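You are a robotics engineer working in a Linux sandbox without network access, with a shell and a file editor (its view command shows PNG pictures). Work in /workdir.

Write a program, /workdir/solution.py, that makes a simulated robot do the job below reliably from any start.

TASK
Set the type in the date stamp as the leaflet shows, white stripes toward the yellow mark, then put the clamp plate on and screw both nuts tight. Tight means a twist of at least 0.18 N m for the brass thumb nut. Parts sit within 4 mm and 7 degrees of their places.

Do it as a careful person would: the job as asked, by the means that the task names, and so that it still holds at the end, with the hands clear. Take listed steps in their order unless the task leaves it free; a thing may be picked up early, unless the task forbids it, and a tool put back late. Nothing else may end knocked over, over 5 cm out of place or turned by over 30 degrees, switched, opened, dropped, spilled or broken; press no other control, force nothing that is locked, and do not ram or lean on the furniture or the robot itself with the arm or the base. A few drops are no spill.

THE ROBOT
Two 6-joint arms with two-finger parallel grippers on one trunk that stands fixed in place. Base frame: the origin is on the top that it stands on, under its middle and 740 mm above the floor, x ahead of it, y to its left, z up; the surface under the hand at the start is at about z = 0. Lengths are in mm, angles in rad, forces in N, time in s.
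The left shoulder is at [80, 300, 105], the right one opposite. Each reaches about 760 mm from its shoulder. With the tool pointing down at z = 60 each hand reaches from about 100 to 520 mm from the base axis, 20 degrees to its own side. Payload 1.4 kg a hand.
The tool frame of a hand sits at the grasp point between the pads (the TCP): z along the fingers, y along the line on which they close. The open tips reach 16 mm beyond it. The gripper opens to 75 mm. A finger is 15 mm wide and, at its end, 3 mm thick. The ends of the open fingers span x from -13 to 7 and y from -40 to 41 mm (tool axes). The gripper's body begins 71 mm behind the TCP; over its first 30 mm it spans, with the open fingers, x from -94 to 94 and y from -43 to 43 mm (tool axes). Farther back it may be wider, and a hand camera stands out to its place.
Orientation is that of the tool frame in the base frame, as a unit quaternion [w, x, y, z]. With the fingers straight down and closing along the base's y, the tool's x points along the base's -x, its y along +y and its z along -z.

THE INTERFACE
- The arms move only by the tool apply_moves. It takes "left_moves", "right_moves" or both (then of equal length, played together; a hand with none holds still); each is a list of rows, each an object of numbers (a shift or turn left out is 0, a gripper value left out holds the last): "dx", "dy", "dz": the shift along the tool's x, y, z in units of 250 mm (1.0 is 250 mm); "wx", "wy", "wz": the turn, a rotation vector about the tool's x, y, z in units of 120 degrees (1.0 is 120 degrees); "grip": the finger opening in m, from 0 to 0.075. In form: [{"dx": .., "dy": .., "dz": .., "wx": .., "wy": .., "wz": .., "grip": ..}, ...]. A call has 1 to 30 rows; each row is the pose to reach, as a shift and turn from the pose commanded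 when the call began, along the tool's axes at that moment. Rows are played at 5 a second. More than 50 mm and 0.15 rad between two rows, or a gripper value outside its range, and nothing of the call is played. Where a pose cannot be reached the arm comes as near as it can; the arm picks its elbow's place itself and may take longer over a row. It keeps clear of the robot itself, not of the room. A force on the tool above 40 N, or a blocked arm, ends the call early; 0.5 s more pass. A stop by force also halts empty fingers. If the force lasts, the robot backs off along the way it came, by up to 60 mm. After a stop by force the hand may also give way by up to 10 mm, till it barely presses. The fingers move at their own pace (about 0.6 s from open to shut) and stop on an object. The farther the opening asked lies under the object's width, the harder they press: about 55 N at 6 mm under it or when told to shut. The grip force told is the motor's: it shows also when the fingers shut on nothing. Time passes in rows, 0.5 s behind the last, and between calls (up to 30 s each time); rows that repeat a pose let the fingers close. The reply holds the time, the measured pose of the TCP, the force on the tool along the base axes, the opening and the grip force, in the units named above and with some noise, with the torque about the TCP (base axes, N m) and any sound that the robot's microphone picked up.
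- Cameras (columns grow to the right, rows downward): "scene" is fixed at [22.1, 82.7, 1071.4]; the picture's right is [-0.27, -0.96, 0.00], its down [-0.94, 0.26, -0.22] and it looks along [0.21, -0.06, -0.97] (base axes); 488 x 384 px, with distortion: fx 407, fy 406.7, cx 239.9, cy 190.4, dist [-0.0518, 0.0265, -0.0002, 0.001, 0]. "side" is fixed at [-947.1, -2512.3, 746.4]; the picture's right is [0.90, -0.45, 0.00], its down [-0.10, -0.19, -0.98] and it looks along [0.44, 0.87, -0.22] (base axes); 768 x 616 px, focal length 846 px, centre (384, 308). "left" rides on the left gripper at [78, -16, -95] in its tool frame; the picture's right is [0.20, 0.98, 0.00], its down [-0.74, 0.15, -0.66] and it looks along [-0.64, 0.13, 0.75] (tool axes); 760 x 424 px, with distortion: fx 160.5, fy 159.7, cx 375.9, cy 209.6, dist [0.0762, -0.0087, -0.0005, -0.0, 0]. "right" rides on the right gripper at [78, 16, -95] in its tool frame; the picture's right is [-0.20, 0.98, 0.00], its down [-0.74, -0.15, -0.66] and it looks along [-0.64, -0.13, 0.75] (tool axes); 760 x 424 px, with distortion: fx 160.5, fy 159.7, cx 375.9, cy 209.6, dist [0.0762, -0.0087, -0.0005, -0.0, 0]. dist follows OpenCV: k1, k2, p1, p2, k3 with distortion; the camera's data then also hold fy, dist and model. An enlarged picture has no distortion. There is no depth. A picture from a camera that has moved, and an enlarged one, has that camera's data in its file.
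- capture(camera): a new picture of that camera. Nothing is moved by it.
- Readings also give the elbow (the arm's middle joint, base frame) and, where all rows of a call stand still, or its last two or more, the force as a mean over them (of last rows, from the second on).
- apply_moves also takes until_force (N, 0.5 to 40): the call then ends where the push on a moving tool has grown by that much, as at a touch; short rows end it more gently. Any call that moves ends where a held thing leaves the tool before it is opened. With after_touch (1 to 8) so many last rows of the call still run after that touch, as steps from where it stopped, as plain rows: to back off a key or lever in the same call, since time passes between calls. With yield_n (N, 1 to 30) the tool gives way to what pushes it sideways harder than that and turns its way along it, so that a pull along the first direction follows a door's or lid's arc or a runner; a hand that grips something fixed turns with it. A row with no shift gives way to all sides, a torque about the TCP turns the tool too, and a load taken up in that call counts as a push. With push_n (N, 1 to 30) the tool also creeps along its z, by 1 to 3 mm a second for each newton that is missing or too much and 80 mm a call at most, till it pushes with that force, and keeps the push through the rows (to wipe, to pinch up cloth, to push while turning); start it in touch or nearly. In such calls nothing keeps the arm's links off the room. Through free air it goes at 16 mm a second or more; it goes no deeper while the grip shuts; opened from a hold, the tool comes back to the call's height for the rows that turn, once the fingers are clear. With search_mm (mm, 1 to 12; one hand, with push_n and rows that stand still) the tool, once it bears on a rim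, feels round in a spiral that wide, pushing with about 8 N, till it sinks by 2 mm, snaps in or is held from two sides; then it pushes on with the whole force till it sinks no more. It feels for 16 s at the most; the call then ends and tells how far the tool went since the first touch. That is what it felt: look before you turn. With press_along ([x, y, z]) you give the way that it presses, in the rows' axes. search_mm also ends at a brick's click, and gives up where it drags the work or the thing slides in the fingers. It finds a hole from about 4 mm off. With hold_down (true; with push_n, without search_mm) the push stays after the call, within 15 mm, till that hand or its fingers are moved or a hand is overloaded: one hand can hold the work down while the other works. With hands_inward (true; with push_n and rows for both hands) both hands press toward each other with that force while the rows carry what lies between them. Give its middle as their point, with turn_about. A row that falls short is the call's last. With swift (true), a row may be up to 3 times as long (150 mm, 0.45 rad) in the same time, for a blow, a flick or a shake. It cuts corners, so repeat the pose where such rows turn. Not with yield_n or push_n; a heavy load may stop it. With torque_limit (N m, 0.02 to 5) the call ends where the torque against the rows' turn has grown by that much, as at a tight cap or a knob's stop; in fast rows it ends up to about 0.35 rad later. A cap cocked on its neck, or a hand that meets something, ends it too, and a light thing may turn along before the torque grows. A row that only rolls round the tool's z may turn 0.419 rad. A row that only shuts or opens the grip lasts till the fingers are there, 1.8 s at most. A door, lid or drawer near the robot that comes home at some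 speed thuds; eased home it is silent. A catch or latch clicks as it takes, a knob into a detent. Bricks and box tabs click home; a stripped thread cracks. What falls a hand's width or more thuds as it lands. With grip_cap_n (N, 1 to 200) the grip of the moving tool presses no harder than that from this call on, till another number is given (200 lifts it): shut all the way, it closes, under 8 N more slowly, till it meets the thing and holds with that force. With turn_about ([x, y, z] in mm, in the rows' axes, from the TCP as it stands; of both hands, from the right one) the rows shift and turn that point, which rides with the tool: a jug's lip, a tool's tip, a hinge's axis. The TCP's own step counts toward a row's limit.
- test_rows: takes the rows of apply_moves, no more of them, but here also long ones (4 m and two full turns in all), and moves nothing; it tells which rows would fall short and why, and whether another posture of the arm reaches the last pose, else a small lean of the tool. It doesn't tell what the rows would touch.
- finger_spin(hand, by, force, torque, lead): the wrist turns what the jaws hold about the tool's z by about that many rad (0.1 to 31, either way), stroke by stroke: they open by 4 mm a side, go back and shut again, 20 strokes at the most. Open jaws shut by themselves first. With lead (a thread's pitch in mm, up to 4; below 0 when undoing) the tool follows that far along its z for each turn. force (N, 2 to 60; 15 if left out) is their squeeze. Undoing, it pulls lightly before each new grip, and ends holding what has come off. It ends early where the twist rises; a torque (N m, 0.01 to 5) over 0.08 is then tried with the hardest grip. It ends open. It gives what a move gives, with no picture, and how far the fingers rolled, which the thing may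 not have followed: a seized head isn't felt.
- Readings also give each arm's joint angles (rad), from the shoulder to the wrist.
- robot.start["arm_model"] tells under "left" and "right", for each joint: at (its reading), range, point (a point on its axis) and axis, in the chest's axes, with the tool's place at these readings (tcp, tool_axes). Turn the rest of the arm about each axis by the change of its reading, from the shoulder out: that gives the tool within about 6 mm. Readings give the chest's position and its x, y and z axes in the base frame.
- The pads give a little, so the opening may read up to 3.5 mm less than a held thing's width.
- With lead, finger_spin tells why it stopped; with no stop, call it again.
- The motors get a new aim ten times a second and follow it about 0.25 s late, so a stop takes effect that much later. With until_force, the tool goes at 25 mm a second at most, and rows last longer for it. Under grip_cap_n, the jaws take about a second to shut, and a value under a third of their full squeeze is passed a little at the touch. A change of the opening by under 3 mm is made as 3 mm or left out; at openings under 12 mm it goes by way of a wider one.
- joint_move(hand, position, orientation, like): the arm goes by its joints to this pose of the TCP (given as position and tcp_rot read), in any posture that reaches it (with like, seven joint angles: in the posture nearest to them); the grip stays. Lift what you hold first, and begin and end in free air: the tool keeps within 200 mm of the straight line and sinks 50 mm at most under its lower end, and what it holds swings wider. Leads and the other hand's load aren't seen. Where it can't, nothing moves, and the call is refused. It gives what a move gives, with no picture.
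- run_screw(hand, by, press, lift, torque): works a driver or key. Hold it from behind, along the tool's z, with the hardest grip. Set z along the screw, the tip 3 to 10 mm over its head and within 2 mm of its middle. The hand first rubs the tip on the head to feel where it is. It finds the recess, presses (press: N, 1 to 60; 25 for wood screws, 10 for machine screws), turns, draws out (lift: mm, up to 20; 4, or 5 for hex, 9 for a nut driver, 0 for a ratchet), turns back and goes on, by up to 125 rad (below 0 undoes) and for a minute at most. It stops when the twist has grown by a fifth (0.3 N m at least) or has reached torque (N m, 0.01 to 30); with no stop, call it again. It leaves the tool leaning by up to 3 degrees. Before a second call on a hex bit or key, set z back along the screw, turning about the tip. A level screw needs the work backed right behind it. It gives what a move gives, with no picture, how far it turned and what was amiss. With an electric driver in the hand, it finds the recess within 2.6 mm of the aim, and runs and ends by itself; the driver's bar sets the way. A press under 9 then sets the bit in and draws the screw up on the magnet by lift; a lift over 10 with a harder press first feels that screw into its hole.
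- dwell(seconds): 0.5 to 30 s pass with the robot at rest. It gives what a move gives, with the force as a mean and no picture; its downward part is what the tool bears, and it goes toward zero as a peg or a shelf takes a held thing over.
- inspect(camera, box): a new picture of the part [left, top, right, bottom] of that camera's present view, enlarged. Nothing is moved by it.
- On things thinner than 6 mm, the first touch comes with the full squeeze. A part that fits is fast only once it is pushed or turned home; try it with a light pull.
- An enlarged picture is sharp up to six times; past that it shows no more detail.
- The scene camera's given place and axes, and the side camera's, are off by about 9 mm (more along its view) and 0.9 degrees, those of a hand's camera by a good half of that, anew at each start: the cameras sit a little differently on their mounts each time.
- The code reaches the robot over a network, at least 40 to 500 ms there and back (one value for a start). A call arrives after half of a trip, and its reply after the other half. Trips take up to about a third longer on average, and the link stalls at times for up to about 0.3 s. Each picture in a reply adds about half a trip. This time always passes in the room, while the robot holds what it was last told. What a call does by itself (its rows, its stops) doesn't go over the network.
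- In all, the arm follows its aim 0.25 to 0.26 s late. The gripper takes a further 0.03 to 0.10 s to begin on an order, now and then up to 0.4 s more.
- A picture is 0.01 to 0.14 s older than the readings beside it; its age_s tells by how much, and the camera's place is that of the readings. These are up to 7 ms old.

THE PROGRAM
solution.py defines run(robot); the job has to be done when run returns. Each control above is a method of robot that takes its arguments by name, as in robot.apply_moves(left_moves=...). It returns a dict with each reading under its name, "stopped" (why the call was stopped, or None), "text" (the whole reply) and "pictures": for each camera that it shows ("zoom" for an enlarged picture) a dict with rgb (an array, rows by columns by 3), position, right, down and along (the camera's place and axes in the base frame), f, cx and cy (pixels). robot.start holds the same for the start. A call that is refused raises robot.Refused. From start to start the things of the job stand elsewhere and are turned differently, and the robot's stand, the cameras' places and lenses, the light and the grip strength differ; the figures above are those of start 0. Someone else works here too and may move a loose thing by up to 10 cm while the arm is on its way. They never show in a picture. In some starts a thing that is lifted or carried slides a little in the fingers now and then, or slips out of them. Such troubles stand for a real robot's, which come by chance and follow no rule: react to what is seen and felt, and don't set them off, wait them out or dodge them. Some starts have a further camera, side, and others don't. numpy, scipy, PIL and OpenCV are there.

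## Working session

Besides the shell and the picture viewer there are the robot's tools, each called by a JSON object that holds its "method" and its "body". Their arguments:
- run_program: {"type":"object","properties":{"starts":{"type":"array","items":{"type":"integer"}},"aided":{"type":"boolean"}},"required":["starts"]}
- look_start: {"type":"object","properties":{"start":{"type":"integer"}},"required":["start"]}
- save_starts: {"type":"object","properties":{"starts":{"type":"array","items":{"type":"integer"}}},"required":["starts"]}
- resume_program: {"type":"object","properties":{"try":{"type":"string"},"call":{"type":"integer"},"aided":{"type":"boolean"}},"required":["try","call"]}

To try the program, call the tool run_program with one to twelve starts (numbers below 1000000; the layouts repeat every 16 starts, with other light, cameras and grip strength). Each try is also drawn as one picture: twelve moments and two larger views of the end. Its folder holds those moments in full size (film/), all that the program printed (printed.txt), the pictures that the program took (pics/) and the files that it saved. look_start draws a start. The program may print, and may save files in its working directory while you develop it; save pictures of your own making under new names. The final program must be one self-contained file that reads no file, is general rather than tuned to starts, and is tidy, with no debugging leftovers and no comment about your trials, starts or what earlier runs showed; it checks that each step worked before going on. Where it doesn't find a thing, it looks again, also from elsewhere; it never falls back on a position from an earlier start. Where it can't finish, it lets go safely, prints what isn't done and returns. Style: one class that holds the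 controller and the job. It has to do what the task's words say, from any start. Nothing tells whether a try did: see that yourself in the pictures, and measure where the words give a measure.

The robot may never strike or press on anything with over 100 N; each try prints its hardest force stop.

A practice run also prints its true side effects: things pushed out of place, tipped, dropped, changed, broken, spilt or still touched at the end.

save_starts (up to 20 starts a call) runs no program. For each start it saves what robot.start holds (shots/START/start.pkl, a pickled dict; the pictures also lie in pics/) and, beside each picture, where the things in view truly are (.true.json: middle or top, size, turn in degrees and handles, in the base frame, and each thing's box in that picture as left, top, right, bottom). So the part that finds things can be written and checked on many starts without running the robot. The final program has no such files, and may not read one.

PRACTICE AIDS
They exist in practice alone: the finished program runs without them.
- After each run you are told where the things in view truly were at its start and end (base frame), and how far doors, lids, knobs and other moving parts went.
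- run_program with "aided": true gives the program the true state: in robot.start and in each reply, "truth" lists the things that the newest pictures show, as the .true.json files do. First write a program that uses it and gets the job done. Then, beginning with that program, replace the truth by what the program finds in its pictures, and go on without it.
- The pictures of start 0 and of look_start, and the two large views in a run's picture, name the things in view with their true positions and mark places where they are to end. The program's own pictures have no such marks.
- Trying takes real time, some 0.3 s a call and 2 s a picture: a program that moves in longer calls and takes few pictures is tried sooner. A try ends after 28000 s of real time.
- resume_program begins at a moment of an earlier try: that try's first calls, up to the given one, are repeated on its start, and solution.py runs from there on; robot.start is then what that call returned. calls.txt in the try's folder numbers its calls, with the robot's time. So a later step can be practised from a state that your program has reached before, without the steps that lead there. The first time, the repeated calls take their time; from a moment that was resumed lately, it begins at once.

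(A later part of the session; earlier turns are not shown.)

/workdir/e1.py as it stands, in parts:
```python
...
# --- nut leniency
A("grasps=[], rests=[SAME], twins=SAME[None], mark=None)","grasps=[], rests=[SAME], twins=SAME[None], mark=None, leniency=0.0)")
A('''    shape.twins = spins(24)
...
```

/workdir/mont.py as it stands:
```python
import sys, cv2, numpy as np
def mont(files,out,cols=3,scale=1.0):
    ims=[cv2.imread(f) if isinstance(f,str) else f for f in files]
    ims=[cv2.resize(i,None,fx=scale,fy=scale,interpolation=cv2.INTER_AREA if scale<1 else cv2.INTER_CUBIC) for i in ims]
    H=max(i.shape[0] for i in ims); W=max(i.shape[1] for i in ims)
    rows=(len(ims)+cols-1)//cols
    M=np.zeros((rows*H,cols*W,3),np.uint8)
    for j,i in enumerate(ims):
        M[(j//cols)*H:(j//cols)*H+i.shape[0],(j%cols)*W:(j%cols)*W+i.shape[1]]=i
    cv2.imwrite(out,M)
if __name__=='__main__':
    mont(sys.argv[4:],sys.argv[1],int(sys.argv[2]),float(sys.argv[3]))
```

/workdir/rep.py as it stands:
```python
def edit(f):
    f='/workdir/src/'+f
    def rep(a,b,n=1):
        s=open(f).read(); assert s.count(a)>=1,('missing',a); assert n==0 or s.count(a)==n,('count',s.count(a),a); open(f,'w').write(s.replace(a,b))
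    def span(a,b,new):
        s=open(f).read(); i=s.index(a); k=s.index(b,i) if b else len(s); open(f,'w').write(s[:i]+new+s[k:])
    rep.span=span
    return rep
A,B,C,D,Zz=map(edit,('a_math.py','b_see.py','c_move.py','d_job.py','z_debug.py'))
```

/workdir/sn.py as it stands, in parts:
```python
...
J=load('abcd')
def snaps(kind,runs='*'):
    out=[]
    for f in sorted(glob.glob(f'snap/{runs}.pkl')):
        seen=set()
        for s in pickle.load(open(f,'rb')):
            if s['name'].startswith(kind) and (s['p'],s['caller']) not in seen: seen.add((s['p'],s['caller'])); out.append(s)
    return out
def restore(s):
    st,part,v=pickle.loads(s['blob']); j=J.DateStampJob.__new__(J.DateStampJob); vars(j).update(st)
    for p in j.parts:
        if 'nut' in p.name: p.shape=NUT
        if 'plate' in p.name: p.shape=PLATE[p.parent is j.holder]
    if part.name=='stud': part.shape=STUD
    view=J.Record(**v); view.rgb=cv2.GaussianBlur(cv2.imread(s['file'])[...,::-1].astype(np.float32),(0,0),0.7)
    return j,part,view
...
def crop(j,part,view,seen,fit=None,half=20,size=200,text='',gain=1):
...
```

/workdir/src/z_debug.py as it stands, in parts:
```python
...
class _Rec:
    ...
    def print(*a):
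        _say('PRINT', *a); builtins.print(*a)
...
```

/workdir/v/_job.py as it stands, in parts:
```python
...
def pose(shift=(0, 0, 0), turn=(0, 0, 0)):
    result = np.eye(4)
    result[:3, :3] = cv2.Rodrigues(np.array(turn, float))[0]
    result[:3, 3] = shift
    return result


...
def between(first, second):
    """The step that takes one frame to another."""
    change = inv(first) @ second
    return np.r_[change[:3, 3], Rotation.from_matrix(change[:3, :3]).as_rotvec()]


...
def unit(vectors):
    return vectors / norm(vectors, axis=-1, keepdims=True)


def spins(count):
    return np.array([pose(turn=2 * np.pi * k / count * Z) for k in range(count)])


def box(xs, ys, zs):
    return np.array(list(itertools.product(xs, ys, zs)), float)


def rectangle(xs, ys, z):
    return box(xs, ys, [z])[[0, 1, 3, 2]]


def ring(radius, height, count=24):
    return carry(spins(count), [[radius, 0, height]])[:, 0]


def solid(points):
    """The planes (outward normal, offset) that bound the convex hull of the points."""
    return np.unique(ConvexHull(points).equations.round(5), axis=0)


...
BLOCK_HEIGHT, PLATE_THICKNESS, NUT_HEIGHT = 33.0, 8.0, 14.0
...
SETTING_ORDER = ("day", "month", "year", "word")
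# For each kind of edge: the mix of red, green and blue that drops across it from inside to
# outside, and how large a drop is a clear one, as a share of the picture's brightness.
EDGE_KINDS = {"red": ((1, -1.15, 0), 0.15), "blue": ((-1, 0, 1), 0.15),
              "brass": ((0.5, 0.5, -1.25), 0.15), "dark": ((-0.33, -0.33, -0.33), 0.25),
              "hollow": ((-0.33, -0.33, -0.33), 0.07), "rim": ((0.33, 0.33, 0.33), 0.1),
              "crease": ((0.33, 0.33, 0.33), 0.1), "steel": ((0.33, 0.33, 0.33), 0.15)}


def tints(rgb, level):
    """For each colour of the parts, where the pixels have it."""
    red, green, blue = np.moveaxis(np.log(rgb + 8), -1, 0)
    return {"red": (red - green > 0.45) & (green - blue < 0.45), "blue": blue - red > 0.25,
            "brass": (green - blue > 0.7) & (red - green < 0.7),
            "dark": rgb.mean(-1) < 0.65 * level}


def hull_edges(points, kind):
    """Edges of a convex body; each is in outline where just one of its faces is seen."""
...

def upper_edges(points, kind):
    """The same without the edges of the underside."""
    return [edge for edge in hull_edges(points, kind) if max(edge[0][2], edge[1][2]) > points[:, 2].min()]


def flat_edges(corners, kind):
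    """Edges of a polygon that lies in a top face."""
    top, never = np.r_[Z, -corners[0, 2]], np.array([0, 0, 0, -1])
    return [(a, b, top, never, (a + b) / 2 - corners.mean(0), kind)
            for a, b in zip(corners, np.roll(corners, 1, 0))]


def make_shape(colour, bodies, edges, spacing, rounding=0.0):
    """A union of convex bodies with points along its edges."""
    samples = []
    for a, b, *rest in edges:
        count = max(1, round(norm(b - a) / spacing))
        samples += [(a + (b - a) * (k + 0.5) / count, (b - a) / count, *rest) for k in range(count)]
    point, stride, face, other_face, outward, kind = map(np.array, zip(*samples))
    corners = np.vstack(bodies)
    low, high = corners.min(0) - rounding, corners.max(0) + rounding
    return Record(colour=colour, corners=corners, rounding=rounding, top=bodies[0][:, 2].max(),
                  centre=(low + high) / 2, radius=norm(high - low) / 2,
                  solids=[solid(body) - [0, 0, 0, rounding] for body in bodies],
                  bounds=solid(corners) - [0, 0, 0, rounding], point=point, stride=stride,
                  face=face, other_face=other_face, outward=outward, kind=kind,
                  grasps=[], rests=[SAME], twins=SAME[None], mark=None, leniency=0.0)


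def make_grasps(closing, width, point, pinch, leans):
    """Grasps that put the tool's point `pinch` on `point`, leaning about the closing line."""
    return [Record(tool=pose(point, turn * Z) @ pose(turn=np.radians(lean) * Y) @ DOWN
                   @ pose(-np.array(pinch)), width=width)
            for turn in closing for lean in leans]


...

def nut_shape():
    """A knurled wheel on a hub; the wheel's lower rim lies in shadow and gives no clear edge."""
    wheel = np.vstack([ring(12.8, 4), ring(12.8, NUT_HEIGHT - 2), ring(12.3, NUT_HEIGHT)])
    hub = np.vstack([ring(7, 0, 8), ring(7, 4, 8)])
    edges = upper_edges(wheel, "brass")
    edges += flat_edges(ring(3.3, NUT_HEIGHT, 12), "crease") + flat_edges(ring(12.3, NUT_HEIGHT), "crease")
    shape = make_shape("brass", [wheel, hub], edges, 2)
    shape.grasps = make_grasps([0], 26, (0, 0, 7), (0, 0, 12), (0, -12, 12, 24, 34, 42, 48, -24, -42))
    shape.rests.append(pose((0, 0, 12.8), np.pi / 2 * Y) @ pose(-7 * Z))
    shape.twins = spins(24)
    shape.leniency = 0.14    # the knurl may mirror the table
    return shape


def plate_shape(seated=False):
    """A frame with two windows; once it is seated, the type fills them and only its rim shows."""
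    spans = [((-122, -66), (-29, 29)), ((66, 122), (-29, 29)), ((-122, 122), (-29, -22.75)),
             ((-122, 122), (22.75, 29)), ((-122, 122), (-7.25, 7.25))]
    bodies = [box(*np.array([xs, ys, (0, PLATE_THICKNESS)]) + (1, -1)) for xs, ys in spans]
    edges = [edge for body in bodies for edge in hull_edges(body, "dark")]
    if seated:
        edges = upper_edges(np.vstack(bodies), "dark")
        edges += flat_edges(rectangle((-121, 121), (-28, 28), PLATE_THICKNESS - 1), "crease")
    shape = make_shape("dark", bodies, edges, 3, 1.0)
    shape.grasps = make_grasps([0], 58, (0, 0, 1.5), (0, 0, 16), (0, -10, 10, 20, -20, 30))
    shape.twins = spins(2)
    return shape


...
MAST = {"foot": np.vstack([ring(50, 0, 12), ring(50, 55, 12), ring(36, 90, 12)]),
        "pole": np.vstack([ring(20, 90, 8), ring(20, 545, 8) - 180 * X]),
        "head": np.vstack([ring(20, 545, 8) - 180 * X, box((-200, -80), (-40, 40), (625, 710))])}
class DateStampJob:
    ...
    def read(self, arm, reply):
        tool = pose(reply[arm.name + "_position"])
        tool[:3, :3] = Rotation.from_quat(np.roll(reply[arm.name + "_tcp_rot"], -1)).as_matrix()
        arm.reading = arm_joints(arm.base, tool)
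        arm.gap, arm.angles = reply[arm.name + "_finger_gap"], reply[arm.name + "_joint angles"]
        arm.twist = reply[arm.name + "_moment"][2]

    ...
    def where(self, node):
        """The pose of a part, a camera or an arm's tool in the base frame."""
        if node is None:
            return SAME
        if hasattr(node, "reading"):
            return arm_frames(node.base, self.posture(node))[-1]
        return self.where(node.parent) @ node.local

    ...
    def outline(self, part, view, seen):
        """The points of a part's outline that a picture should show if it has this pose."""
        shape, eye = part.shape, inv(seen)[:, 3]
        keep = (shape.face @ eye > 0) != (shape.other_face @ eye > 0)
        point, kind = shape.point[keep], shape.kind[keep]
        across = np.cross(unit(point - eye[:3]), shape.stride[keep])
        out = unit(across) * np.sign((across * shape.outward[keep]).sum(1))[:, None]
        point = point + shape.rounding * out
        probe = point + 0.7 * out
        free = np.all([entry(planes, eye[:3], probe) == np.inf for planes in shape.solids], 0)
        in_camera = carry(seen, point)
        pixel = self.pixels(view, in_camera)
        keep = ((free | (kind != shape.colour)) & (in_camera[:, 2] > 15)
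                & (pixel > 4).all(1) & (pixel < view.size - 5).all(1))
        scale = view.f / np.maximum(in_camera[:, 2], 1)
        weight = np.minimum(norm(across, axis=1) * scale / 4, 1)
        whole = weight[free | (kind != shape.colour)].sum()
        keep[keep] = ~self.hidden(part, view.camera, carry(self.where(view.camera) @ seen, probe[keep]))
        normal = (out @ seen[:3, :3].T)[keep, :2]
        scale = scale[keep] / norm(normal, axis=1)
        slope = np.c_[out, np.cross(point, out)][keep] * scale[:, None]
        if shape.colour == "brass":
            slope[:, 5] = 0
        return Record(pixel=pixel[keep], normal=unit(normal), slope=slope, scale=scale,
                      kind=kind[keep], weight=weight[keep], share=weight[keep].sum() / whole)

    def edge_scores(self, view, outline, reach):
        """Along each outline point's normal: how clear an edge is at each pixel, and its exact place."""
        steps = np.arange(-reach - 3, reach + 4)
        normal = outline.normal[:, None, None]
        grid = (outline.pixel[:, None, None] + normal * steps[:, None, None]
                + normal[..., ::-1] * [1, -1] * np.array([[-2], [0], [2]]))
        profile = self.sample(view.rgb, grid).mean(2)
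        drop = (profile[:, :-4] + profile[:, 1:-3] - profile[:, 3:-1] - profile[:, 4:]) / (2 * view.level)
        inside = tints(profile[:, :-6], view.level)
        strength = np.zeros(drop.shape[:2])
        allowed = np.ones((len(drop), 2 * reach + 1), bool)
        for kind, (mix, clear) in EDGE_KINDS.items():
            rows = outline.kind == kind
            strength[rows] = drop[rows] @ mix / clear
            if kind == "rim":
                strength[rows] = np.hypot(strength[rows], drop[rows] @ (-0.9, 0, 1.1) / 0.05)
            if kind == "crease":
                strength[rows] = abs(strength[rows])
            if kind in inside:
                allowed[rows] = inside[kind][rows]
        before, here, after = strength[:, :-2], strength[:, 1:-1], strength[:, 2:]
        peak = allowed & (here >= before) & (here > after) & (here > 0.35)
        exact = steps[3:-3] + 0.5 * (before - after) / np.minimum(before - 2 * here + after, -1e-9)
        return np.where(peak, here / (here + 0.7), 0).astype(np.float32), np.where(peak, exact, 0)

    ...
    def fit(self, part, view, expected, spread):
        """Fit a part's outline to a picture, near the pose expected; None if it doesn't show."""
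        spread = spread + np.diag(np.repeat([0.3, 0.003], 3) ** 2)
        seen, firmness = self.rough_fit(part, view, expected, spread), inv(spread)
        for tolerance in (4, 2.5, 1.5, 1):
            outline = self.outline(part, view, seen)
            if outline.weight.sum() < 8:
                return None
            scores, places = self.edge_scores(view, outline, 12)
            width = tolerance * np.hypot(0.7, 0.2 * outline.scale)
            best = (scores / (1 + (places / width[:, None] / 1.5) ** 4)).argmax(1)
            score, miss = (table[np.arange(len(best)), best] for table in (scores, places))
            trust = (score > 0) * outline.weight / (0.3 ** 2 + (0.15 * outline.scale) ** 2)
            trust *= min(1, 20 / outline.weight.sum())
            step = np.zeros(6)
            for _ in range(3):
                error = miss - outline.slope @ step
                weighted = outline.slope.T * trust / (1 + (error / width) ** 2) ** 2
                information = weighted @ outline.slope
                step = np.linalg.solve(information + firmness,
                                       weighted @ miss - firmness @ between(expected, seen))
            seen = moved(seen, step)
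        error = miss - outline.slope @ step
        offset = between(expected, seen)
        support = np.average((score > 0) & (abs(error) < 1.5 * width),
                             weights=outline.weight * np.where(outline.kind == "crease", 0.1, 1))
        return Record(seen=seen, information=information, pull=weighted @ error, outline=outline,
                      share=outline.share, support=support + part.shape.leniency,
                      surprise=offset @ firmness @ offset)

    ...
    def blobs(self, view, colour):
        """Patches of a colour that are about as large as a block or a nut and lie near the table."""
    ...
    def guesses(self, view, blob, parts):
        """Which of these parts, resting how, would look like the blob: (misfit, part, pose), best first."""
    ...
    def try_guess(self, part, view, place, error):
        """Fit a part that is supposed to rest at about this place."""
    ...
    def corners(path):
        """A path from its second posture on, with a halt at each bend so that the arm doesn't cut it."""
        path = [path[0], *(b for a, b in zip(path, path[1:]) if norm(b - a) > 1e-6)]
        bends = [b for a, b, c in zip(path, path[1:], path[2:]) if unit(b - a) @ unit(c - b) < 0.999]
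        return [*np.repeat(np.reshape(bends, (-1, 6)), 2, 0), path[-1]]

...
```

View /workdir/v/m.png

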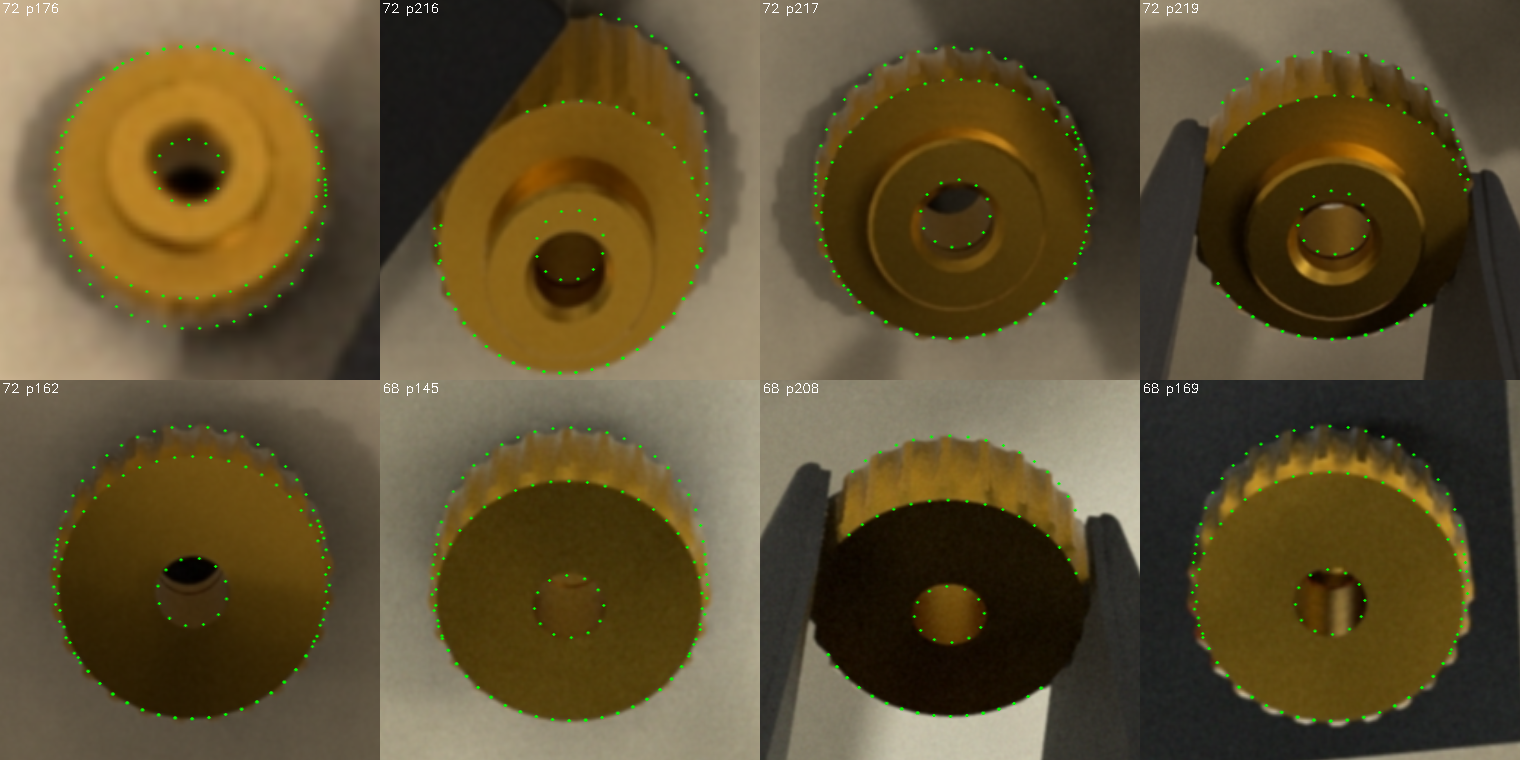

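```bash
cd /workdir && python3 - <<'E'
from rep import *
A.span("# For each kind of edge:","def tints(",'''# For each kind of edge: the mix of red, green and blue that drops across it from inside to
# outside (None where any change counts), how large a drop is a clear one as a share of the
# picture's brightness, and how much the edge has to say on whether a fit is right.
EDGE_KINDS = {"red": ((1, -1.15, 0), 0.15, 1), "blue": ((-1, 0, 1), 0.15, 1),
              "brass": ((0.5, 0.5, -1.25), 0.15, 0.15), "dark": ((-0.33, -0.33, -0.33), 0.25, 1),
              "hollow": ((-0.33, -0.33, -0.33), 0.07, 1), "rim": ((0.33, 0.33, 0.33), 0.1, 1),
              "steel": ((0.33, 0.33, 0.33), 0.15, 1), "crease": (None, 0.17, 0.1),
              "face": (None, 0.12, 1), "bore": (None, 0.07, 2)}


''')
A.span("def upper_edges(","def make_shape(",'''def flat_edges(corners, kind, up=1):
    """Edges of a polygon that lies in a top face, or in a bottom face."""
    face, never = up * np.r_[Z, -corners[0, 2]], np.array([0, 0, 0, -1])
    return [(a, b, face, never, (a + b) / 2 - corners.mean(0), kind)
            for a, b in zip(corners, np.roll(corners, 1, 0))]


''')
A("""        edges = upper_edges(np.vstack(bodies), "dark")
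""","""        edges = [e for e in hull_edges(np.vstack(bodies), "dark") if max(e[0][2], e[1][2]) > 2]
""")
A.span("def nut_shape(","def plate_shape(",'''def nut_shape():
    """A knurled wheel on a hub. The knurl mirrors what is round it; the flat faces show better."""
    wheel = np.vstack([ring(12.8, 4), ring(12.8, NUT_HEIGHT)])
    hub = np.vstack([ring(8, 0, 8), ring(8, 4, 8)])
    edges = (hull_edges(wheel, "brass")
             + flat_edges(ring(12.35, NUT_HEIGHT), "face") + flat_edges(ring(3.3, NUT_HEIGHT, 12), "bore")
             + flat_edges(ring(12.35, 4), "face", -1) + flat_edges(ring(7.8, 0), "bore", -1))
    shape = make_shape("brass", [wheel, hub], edges, 2)
    leans = (0, -12, 12, 24, 34, 42, 48, -24, -42, 132, 140, -132, -140)
    shape.grasps = make_grasps([0], 26, (0, 0, 7), (0, 0, 12), leans)
    shape.rests += [pose((0, 0, 12.8), np.pi / 2 * Y) @ pose(-7 * Z), pose(NUT_HEIGHT * Z, np.pi * Y)]
    shape.twins = spins(24)
    return shape


''')
A(", mark=None, leniency=0.0)",", mark=None)")
B.span("        for kind, (mix, clear) in EDGE_KINDS","            if kind in inside",'''        for kind, (mix, clear, _) in EDGE_KINDS.items():
            rows = outline.kind == kind
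            strength[rows] = (drop[rows] @ mix if mix else norm(drop[rows], axis=2)) / clear
            if kind == "rim":
                strength[rows] = np.hypot(strength[rows], drop[rows] @ (-0.9, 0, 1.1) / 0.05)
''')
B("""        support = np.average((score > 0) & (abs(error) < 1.5 * width),
                             weights=outline.weight * np.where(outline.kind == "crease", 0.1, 1))
""","""        good = (score > 0) & (abs(error) < 1.5 * width)
        support = np.average(good, weights=outline.weight * [EDGE_KINDS[kind][2] for kind in outline.kind])
""")
B("support=support + part.shape.leniency,","support=support, good=good,")
E
cat > t26.py <<'E'
from sn import *
S=[s for s in snaps('nut') if s['seen'] is not None]
rows=[]
for s in S:
    j,part,view=restore(s)
    if s['caller']!='track': continue
    f=j.fit(part,view,s['expected'],s['spread']); d=J.between(s['expected'],f.seen); ray=J.unit(np.linalg.inv(f.seen)[:3,3])
    f2=j.fit(part,view,s['expected'],s['spread']+25*np.outer(np.r_[ray,0,0,0],np.r_[ray,0,0,0])); d2=J.between(s['expected'],f2.seen)
    rows.append(dict(s,blob=None,new=f.support,d=d,ray=d2[:3]@ray,kind='held' if s['held'] else 'on' if s['on'] else 'loose',im=crop(j,part,view,f.seen,f,text='%s p%d %.2f'%(s['run'][-2:],s['p'],f.support),size=240,half=17,gain=1.3)))
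for k in ('loose','held','on'):
    R=[r for r in rows if r['kind']==k and not(r['run'][-2:]=='72' and r['p']>170)]
    print(k,len(R),'support',np.percentile([r['new'] for r in R],[0,5,25,50,100]),'toward camera',np.percentile([r['ray'] for r in R],[5,25,50,75,95]))
rows.sort(key=lambda r:r['new']); mont([r['im'] for r in rows[:18]],'v/m.png',6)
E
python3 t26.py
```

```text
Traceback (most recent call last):
  File "/workdir/t26.py", line 7, in <module>
    f=j.fit(part,view,s['expected'],s['spread']); d=J.between(s['expected'],f.seen); ray=J.unit(np.linalg.inv(f.seen)[:3,3])
  File "/workdir/v/_job.py", line 651, in fit
    seen, firmness = self.rough_fit(part, view, expected, spread), inv(spread)
                     ~~~~~~~~~~~~~~^^^^^^^^^^^^^^^^^^^^^^^^^^^^^^
  File "/workdir/v/_job.py", line 631, in rough_fit
    outline = self.outline(part, view, seen)
  File "/workdir/v/_job.py", line 597, in outline
    keep[keep] = ~self.hidden(part, view.camera, carry(self.where(view.camera) @ seen, probe[keep]))
                  ~~~~~~~~~~~^^^^^^^^^^^^^^^^^^^^^^^^^^^^^^^^^^^^^^^^^^^^^^^^^^^^^^^^^^^^^^^^^^^^^^^
  File "/workdir/v/_job.py", line 568, in hidden
    hidden = self.behind_robot(camera, points)
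  File "/workdir/v/_job.py", line 548, in behind_robot
    hidden |= entry(self.fixtures[name][0], eye, points, margin) < 1
                    ~~~~~~~~~~~~~^^^^^^
KeyError: 'foot'
```

View /workdir/v/m.png

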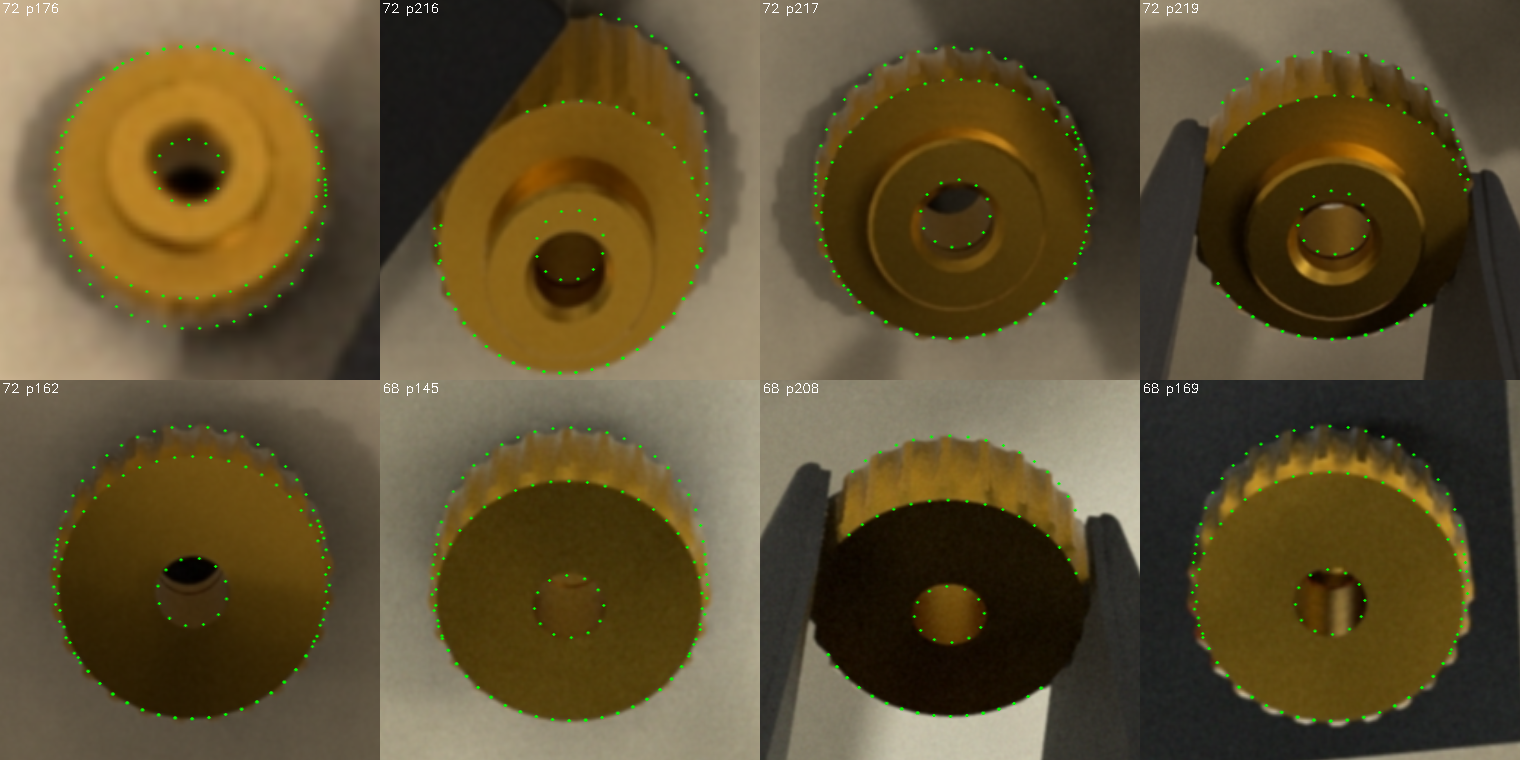

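```bash
cd /workdir && python3 - <<'E'
from rep import *
s=open('sn.py').read().replace("    for p in j.parts:\n","    j.fixtures.update({n:(J.solid(p),14) for n,p in J.MAST.items()})\n    for p in j.parts:\n",1); open('sn.py','w').write(s)
B("""        weight = np.minimum(norm(across, axis=1) * scale / 4, 1)
""","""        weight = np.minimum(norm(across, axis=1) * scale / 4, 1) * [EDGE_KINDS[name][2] for name in kind]
""")
B("""        support = np.average(good, weights=outline.weight * [EDGE_KINDS[kind][2] for kind in outline.kind])
""","""        support = np.average(good, weights=outline.weight)
""")
E
python3 t26.py
```

```text
loose 35 support [0.15 0.66 0.87 0.89 0.93] toward camera [-2.36 -1.16 -0.6   0.35  2.35]
held 66 support [0.87 0.89 0.92 0.93 0.99] toward camera [-0.87 -0.3   0.02  0.17  0.72]
on 232 support [0.8  0.85 0.88 0.9  0.93] toward camera [-1.4  -0.45 -0.15  0.16  0.84]
```

View /workdir/v/m.png

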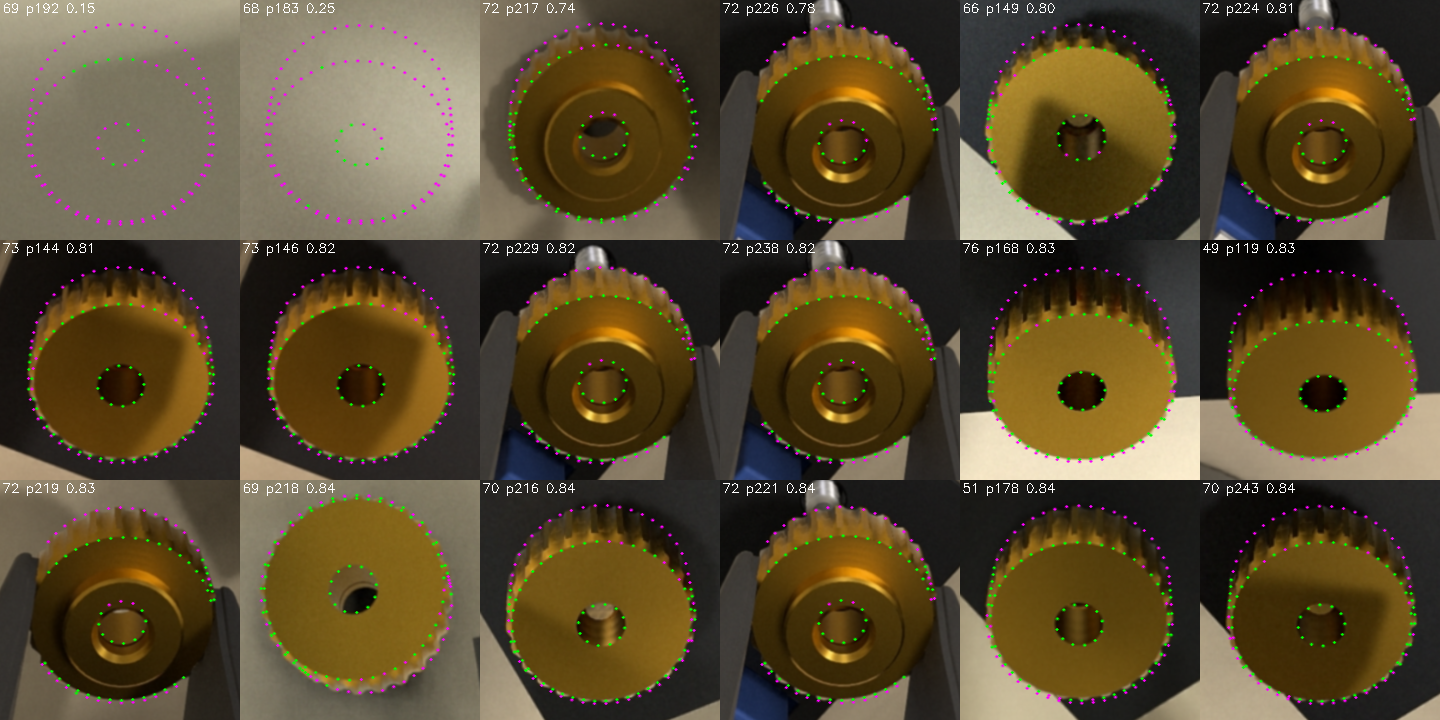

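```bash
cd /workdir && cat > t27.py <<'E'
from sn import *
for s in snaps('nut'):
    if s['caller']!='try_guess': continue
    j,part,view=restore(s); spot=(j.where(view.camera)@s['expected'])[:3,3]
    bl=sorted(j.blobs(view,'brass'),key=lambda b:np.linalg.norm(b.spot-spot))
    if not bl: print('no blob'); continue
    o=[]
    for mis,p,place in j.guesses(view,bl[0],[part]):
        f=j.try_guess(part,view,place,1.5); o.append((round(place[2,2]),'%+d: mis %.1f sup %.2f'%(round(place[2,2]),mis,f.support if f else 0)))
    if s['run'][-2:] in('72','69','68') or view.name=='scene' or 1: print(s['run'][-2:],s['p'],view.name[0],' | '.join(t for _,t in sorted(o)[::-1]))
E
python3 t27.py | awk 'NR%2==1 || $1==72' | head -60
cat > t28.py <<'E'
from sn import *
import sys
kind=sys.argv[1]; rows=[]
for s in snaps(kind):
    if s['seen'] is None or s['caller']!='track' or (kind=='clamp' and not s['on']): continue
    j,part,view=restore(s); f=j.fit(part,view,s['expected'],s['spread'])
    if f is None: print('none',s['run'],s['p']); continue
    if kind=='stud': im=crop(j,part,view,f.seen@J.pose((0,0,20))@J.pose((0,0,-20)),f,text='%s p%d %.2f'%(s['run'][-2:],s['p'],f.support),size=240,half=10)
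    else:
        im=np.clip(view.rgb*1.3,0,255).astype(np.uint8)[...,::-1].copy()
        for p,g in zip(f.outline.pixel,f.good): cv2.circle(im,(int(p[0]),int(p[1])),2,(0,255,0) if g else (255,0,255),-1)
        cv2.putText(im,'%s p%d %.2f (%.2f)'%(s['run'][-2:],s['p'],f.support,s['support']),(5,22),0,.8,(255,255,255),2)
    rows.append((f.support,s['run'],im,s['support']))
print(len(rows),np.percentile([r[0] for r in rows],[0,5,25,50]),np.percentile([r[3] for r in rows],[0,5,25,50]))
rows.sort(key=lambda r:r[0]); ims=[];n={}
for r in rows:
    n[r[1]]=n.get(r[1],0)+1
    if n[r[1]]<=2: ims.append(r[2])
mont(ims[:12],'v/m.png',6) if kind=='stud' else mont(ims[:6],'v/m.png',3,0.62)
E
python3 t28.py clamp
```

```text
49 110 r +1: mis 0.4 sup 0.89 | +0: mis 1.7 sup 0.47 | -1: mis 1.1 sup 0.47
51 170 r +1: mis 0.3 sup 0.90 | +0: mis 1.8 sup 0.47 | -1: mis 1.0 sup 0.49
51 192 l +1: mis 0.3 sup 0.92 | +0: mis 1.8 sup 0.58 | -1: mis 1.1 sup 0.47
61 168 l +1: mis 0.4 sup 0.85 | +0: mis 1.7 sup 0.56 | -1: mis 1.1 sup 0.46
64 163 r +1: mis 0.3 sup 0.90 | +0: mis 1.6 sup 0.50 | -1: mis 1.0 sup 0.47
64 184 r +1: mis 0.2 sup 0.92 | +0: mis 1.6 sup 0.48 | -1: mis 1.0 sup 0.49
66 142 l +1: mis 0.4 sup 0.87 | +0: mis 2.1 sup 0.65 | -1: mis 1.2 sup 0.61
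66 163 l +1: mis 0.4 sup 0.92 | +0: mis 1.7 sup 0.59 | -1: mis 1.1 sup 0.63
68 146 l +1: mis 0.4 sup 0.92 | +0: mis 1.7 sup 0.62 | -1: mis 1.1 sup 0.61
68 199 s +1: mis 1.5 sup 0.84 | +0: mis 1.5 sup 0.44 | -1: mis 2.3 sup 0.58
68 204 r +1: mis 0.5 sup 0.99 | +0: mis 2.6 sup 0.47 | -1: mis 1.5 sup 0.60
68 206 l +1: mis 0.4 sup 0.86 | +0: mis 1.8 sup 0.57 | -1: mis 1.1 sup 0.59
69 194 s +1: mis 0.3 sup 0.70 | +0: mis 2.3 sup 0.49 | -1: mis 1.1 sup 0.41
69 196 r +1: mis 0.4 sup 0.86 | +0: mis 1.7 sup 0.53 | -1: mis 1.1 sup 0.53
69 218 r +1: mis 0.4 sup 0.85 | +0: mis 2.3 sup 0.44 | -1: mis 1.1 sup 0.51
69 222 l +1: mis 0.3 sup 0.92 | +0: mis 1.7 sup 0.48 | -1: mis 1.0 sup 0.49
70 189 r +1: mis 0.4 sup 0.89 | +0: mis 1.8 sup 0.50 | -1: mis 1.1 sup 0.48
70 218 l +1: mis 0.3 sup 0.89 | +0: mis 1.7 sup 0.54 | -1: mis 1.0 sup 0.52
72 141 l +1: mis 0.2 sup 0.87 | +0: mis 1.7 sup 0.47 | -1: mis 1.0 sup 0.44
72 142 l +1: mis 0.3 sup 0.89 | +0: mis 1.7 sup 0.48 | -1: mis 1.0 sup 0.48
72 162 l +1: mis 0.5 sup 0.88 | +0: mis 2.1 sup 0.46 | -1: mis 1.1 sup 0.52
72 163 l +1: mis 0.5 sup 0.90 | +0: mis 1.9 sup 0.55 | -1: mis 1.2 sup 0.61
72 176 s +1: mis 0.3 sup 0.80 | +0: mis 2.3 sup 0.59 | -1: mis 1.1 sup 0.94
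72 178 s +1: mis 0.4 sup 0.80 | +0: mis 2.2 sup 0.56 | -1: mis 1.2 sup 0.94
72 180 s +1: mis 0.4 sup 0.83 | +0: mis 2.2 sup 0.52 | -1: mis 1.2 sup 0.95
72 182 s +1: mis 0.3 sup 0.80 | +0: mis 2.2 sup 0.58 | -1: mis 1.1 sup 0.88
72 184 s +1: mis 0.3 sup 0.80 | +0: mis 2.3 sup 0.52 | -1: mis 1.1 sup 0.92
72 189 s +1: mis 0.4 sup 0.83 | +0: mis 2.2 sup 0.54 | -1: mis 1.2 sup 0.92
72 191 s +1: mis 0.4 sup 0.83 | +0: mis 2.2 sup 0.52 | -1: mis 1.2 sup 0.85
72 193 s +1: mis 0.3 sup 0.83 | +0: mis 2.2 sup 0.58 | -1: mis 1.1 sup 0.92
72 195 s +1: mis 0.4 sup 0.80 | +0: mis 2.2 sup 0.60 | -1: mis 1.2 sup 0.90
72 197 s +1: mis 0.4 sup 0.83 | +0: mis 2.2 sup 0.51 | -1: mis 1.2 sup 0.93
72 201 s +1: mis 0.3 sup 0.83 | +0: mis 2.2 sup 0.55 | -1: mis 1.1 sup 0.91
72 203 s +1: mis 0.3 sup 0.83 | +0: mis 2.3 sup 0.53 | -1: mis 1.1 sup 0.95
72 205 s +1: mis 0.4 sup 0.83 | +0: mis 2.2 sup 0.49 | -1: mis 1.2 sup 0.95
72 207 s +1: mis 0.3 sup 0.83 | +0: mis 2.2 sup 0.56 | -1: mis 1.1 sup 0.94
72 209 s +1: mis 0.3 sup 0.83 | +0: mis 2.2 sup 0.55 | -1: mis 1.1 sup 0.93
72 216 l +1: mis 1.2 sup 0.71 | +0: mis 1.8 sup 0.53 | -1: mis 2.0 sup 0.85
72 217 l +1: mis 0.6 sup 0.87 | +0: mis 2.0 sup 0.60 | -1: mis 1.3 sup 0.90
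72 218 l +1: mis 0.6 sup 0.82 | +0: mis 1.9 sup 0.56 | -1: mis 1.2 sup 0.87
73 124 l +1: mis 0.3 sup 0.92 | +0: mis 1.7 sup 0.55 | -1: mis 1.0 sup 0.52
73 163 l +1: mis 0.1 sup 0.91 | +0: mis 2.8 sup 0.40 | -1: mis 1.0 sup 0.47
76 140 r +1: mis 0.4 sup 0.90 | +0: mis 1.7 sup 0.45 | -1: mis 1.1 sup 0.50
76 161 l +1: mis 0.2 sup 0.88 | +0: mis 1.4 sup 0.57 | -1: mis 1.0 sup 0.55
147 [0.54 0.68 0.95 0.98] [0.45 0.7  0.94 0.98]
```

View /workdir/v/m.png

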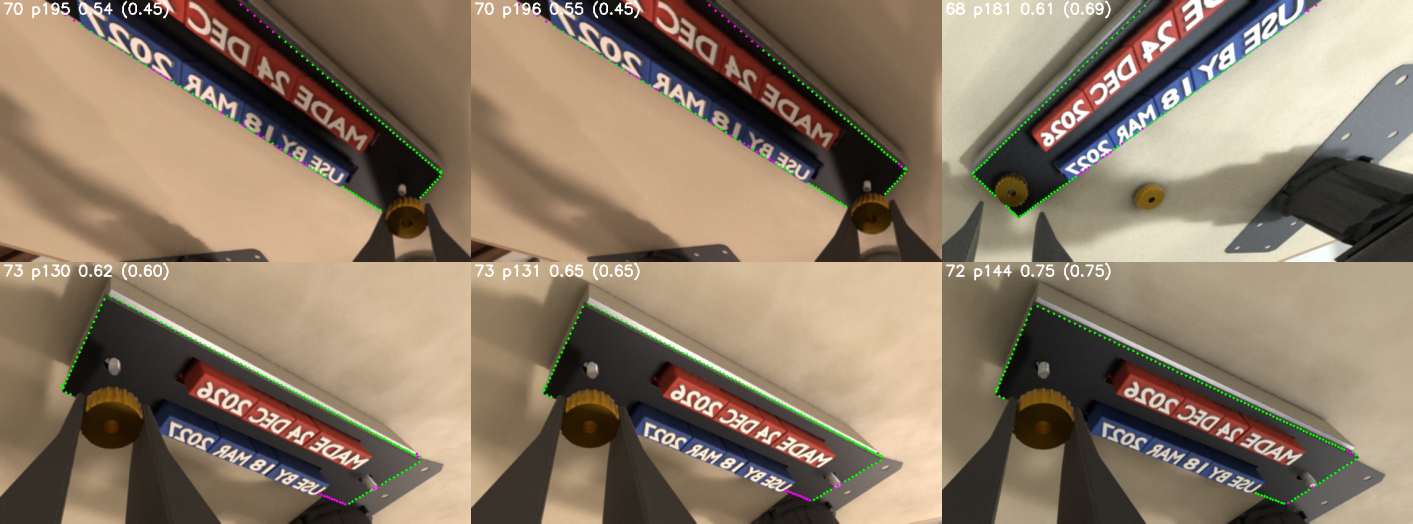

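```bash
cd /workdir && cat > t29.py <<'E'
from sn import *
import sn
S=[s for s in snaps('clamp') if s['seen'] is not None and s['caller']=='track' and s['on']]
def shape(kinds):
    spans=[((-122,-66),(-29,29)),((66,122),(-29,29)),((-122,122),(-29,-22.75)),((-122,122),(22.75,29)),((-122,122),(-7.25,7.25))]
    bodies=[J.box(*np.array([xs,ys,(0,8)])+(1,-1)) for xs,ys in spans]; edges=[]
    if 'dark' in kinds: edges+=[e for e in J.hull_edges(np.vstack(bodies),'dark') if max(e[0][2],e[1][2])>2]
    if 'low' in kinds: edges+=[e for e in J.hull_edges(np.vstack(bodies),'dark')]
    for k in ('face','crease','bore'):
        if k in kinds: edges+=J.flat_edges(J.rectangle((-121,121),(-28,28),7),k)
    return J.make_shape('dark',bodies,edges,3,1.0)
R=[restore(s) for s in S]
for kinds in ('dark crease','face','bore','dark face'):
    sh=shape(kinds); sup=[];neg=[];ds=[]
    for s,(j,part,view) in zip(S,R):
        part.shape=sh; f=j.fit(part,view,s['expected'],s['spread']); sup.append(f.support if f else 0)
        d=J.between(s['seen'],f.seen) if f else np.zeros(6); ds.append(np.abs(d[:3]))
        if len(sup)%3==0:
            f=j.fit(part,view,s['expected']@J.pose((25,18,0)),s['spread']); neg.append(f.support if f and f.surprise<30 else 0)
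    print(kinds,np.percentile(sup,[0,2,5,25,50]),'neg',np.percentile(neg,[50,90,100]),'diff',np.percentile(ds,[50,95],axis=0).ravel(),[(S[k]['run'][-2:],S[k]['p']) for k in np.argsort(sup)[:5]],flush=True)
E
python3 t29.py; python3 t28.py stud
```

```text
dark crease [0.54 0.62 0.68 0.95 0.98] neg [0.04 0.49 0.89] diff [0.03 0.02 0.05 1.91 0.42 0.49] [('70', 195), ('70', 196), ('68', 181), ('73', 130), ('70', 199)]
face [0.55 0.78 0.82 0.96 0.99] neg [0.21 0.56 0.85] diff [0.01 0.01 0.01 0.11 0.2  0.44] [('73', 128), ('76', 163), ('70', 248), ('70', 236), ('70', 196)]
bore [0.55 0.79 0.87 0.97 0.99] neg [0.33 0.62 0.84] diff [0.01 0.01 0.01 0.14 0.2  0.54] [('73', 128), ('70', 196), ('70', 195), ('69', 202), ('73', 135)]
dark face [0.64 0.77 0.82 0.95 0.98] neg [0.13 0.44 0.86] diff [0.   0.   0.   0.02 0.01 0.03] [('70', 196), ('70', 195), ('73', 128), ('68', 181), ('73', 126)]
42 [0.88 0.9  0.97 1.  ] [0.88 0.9  0.97 1.  ]
```

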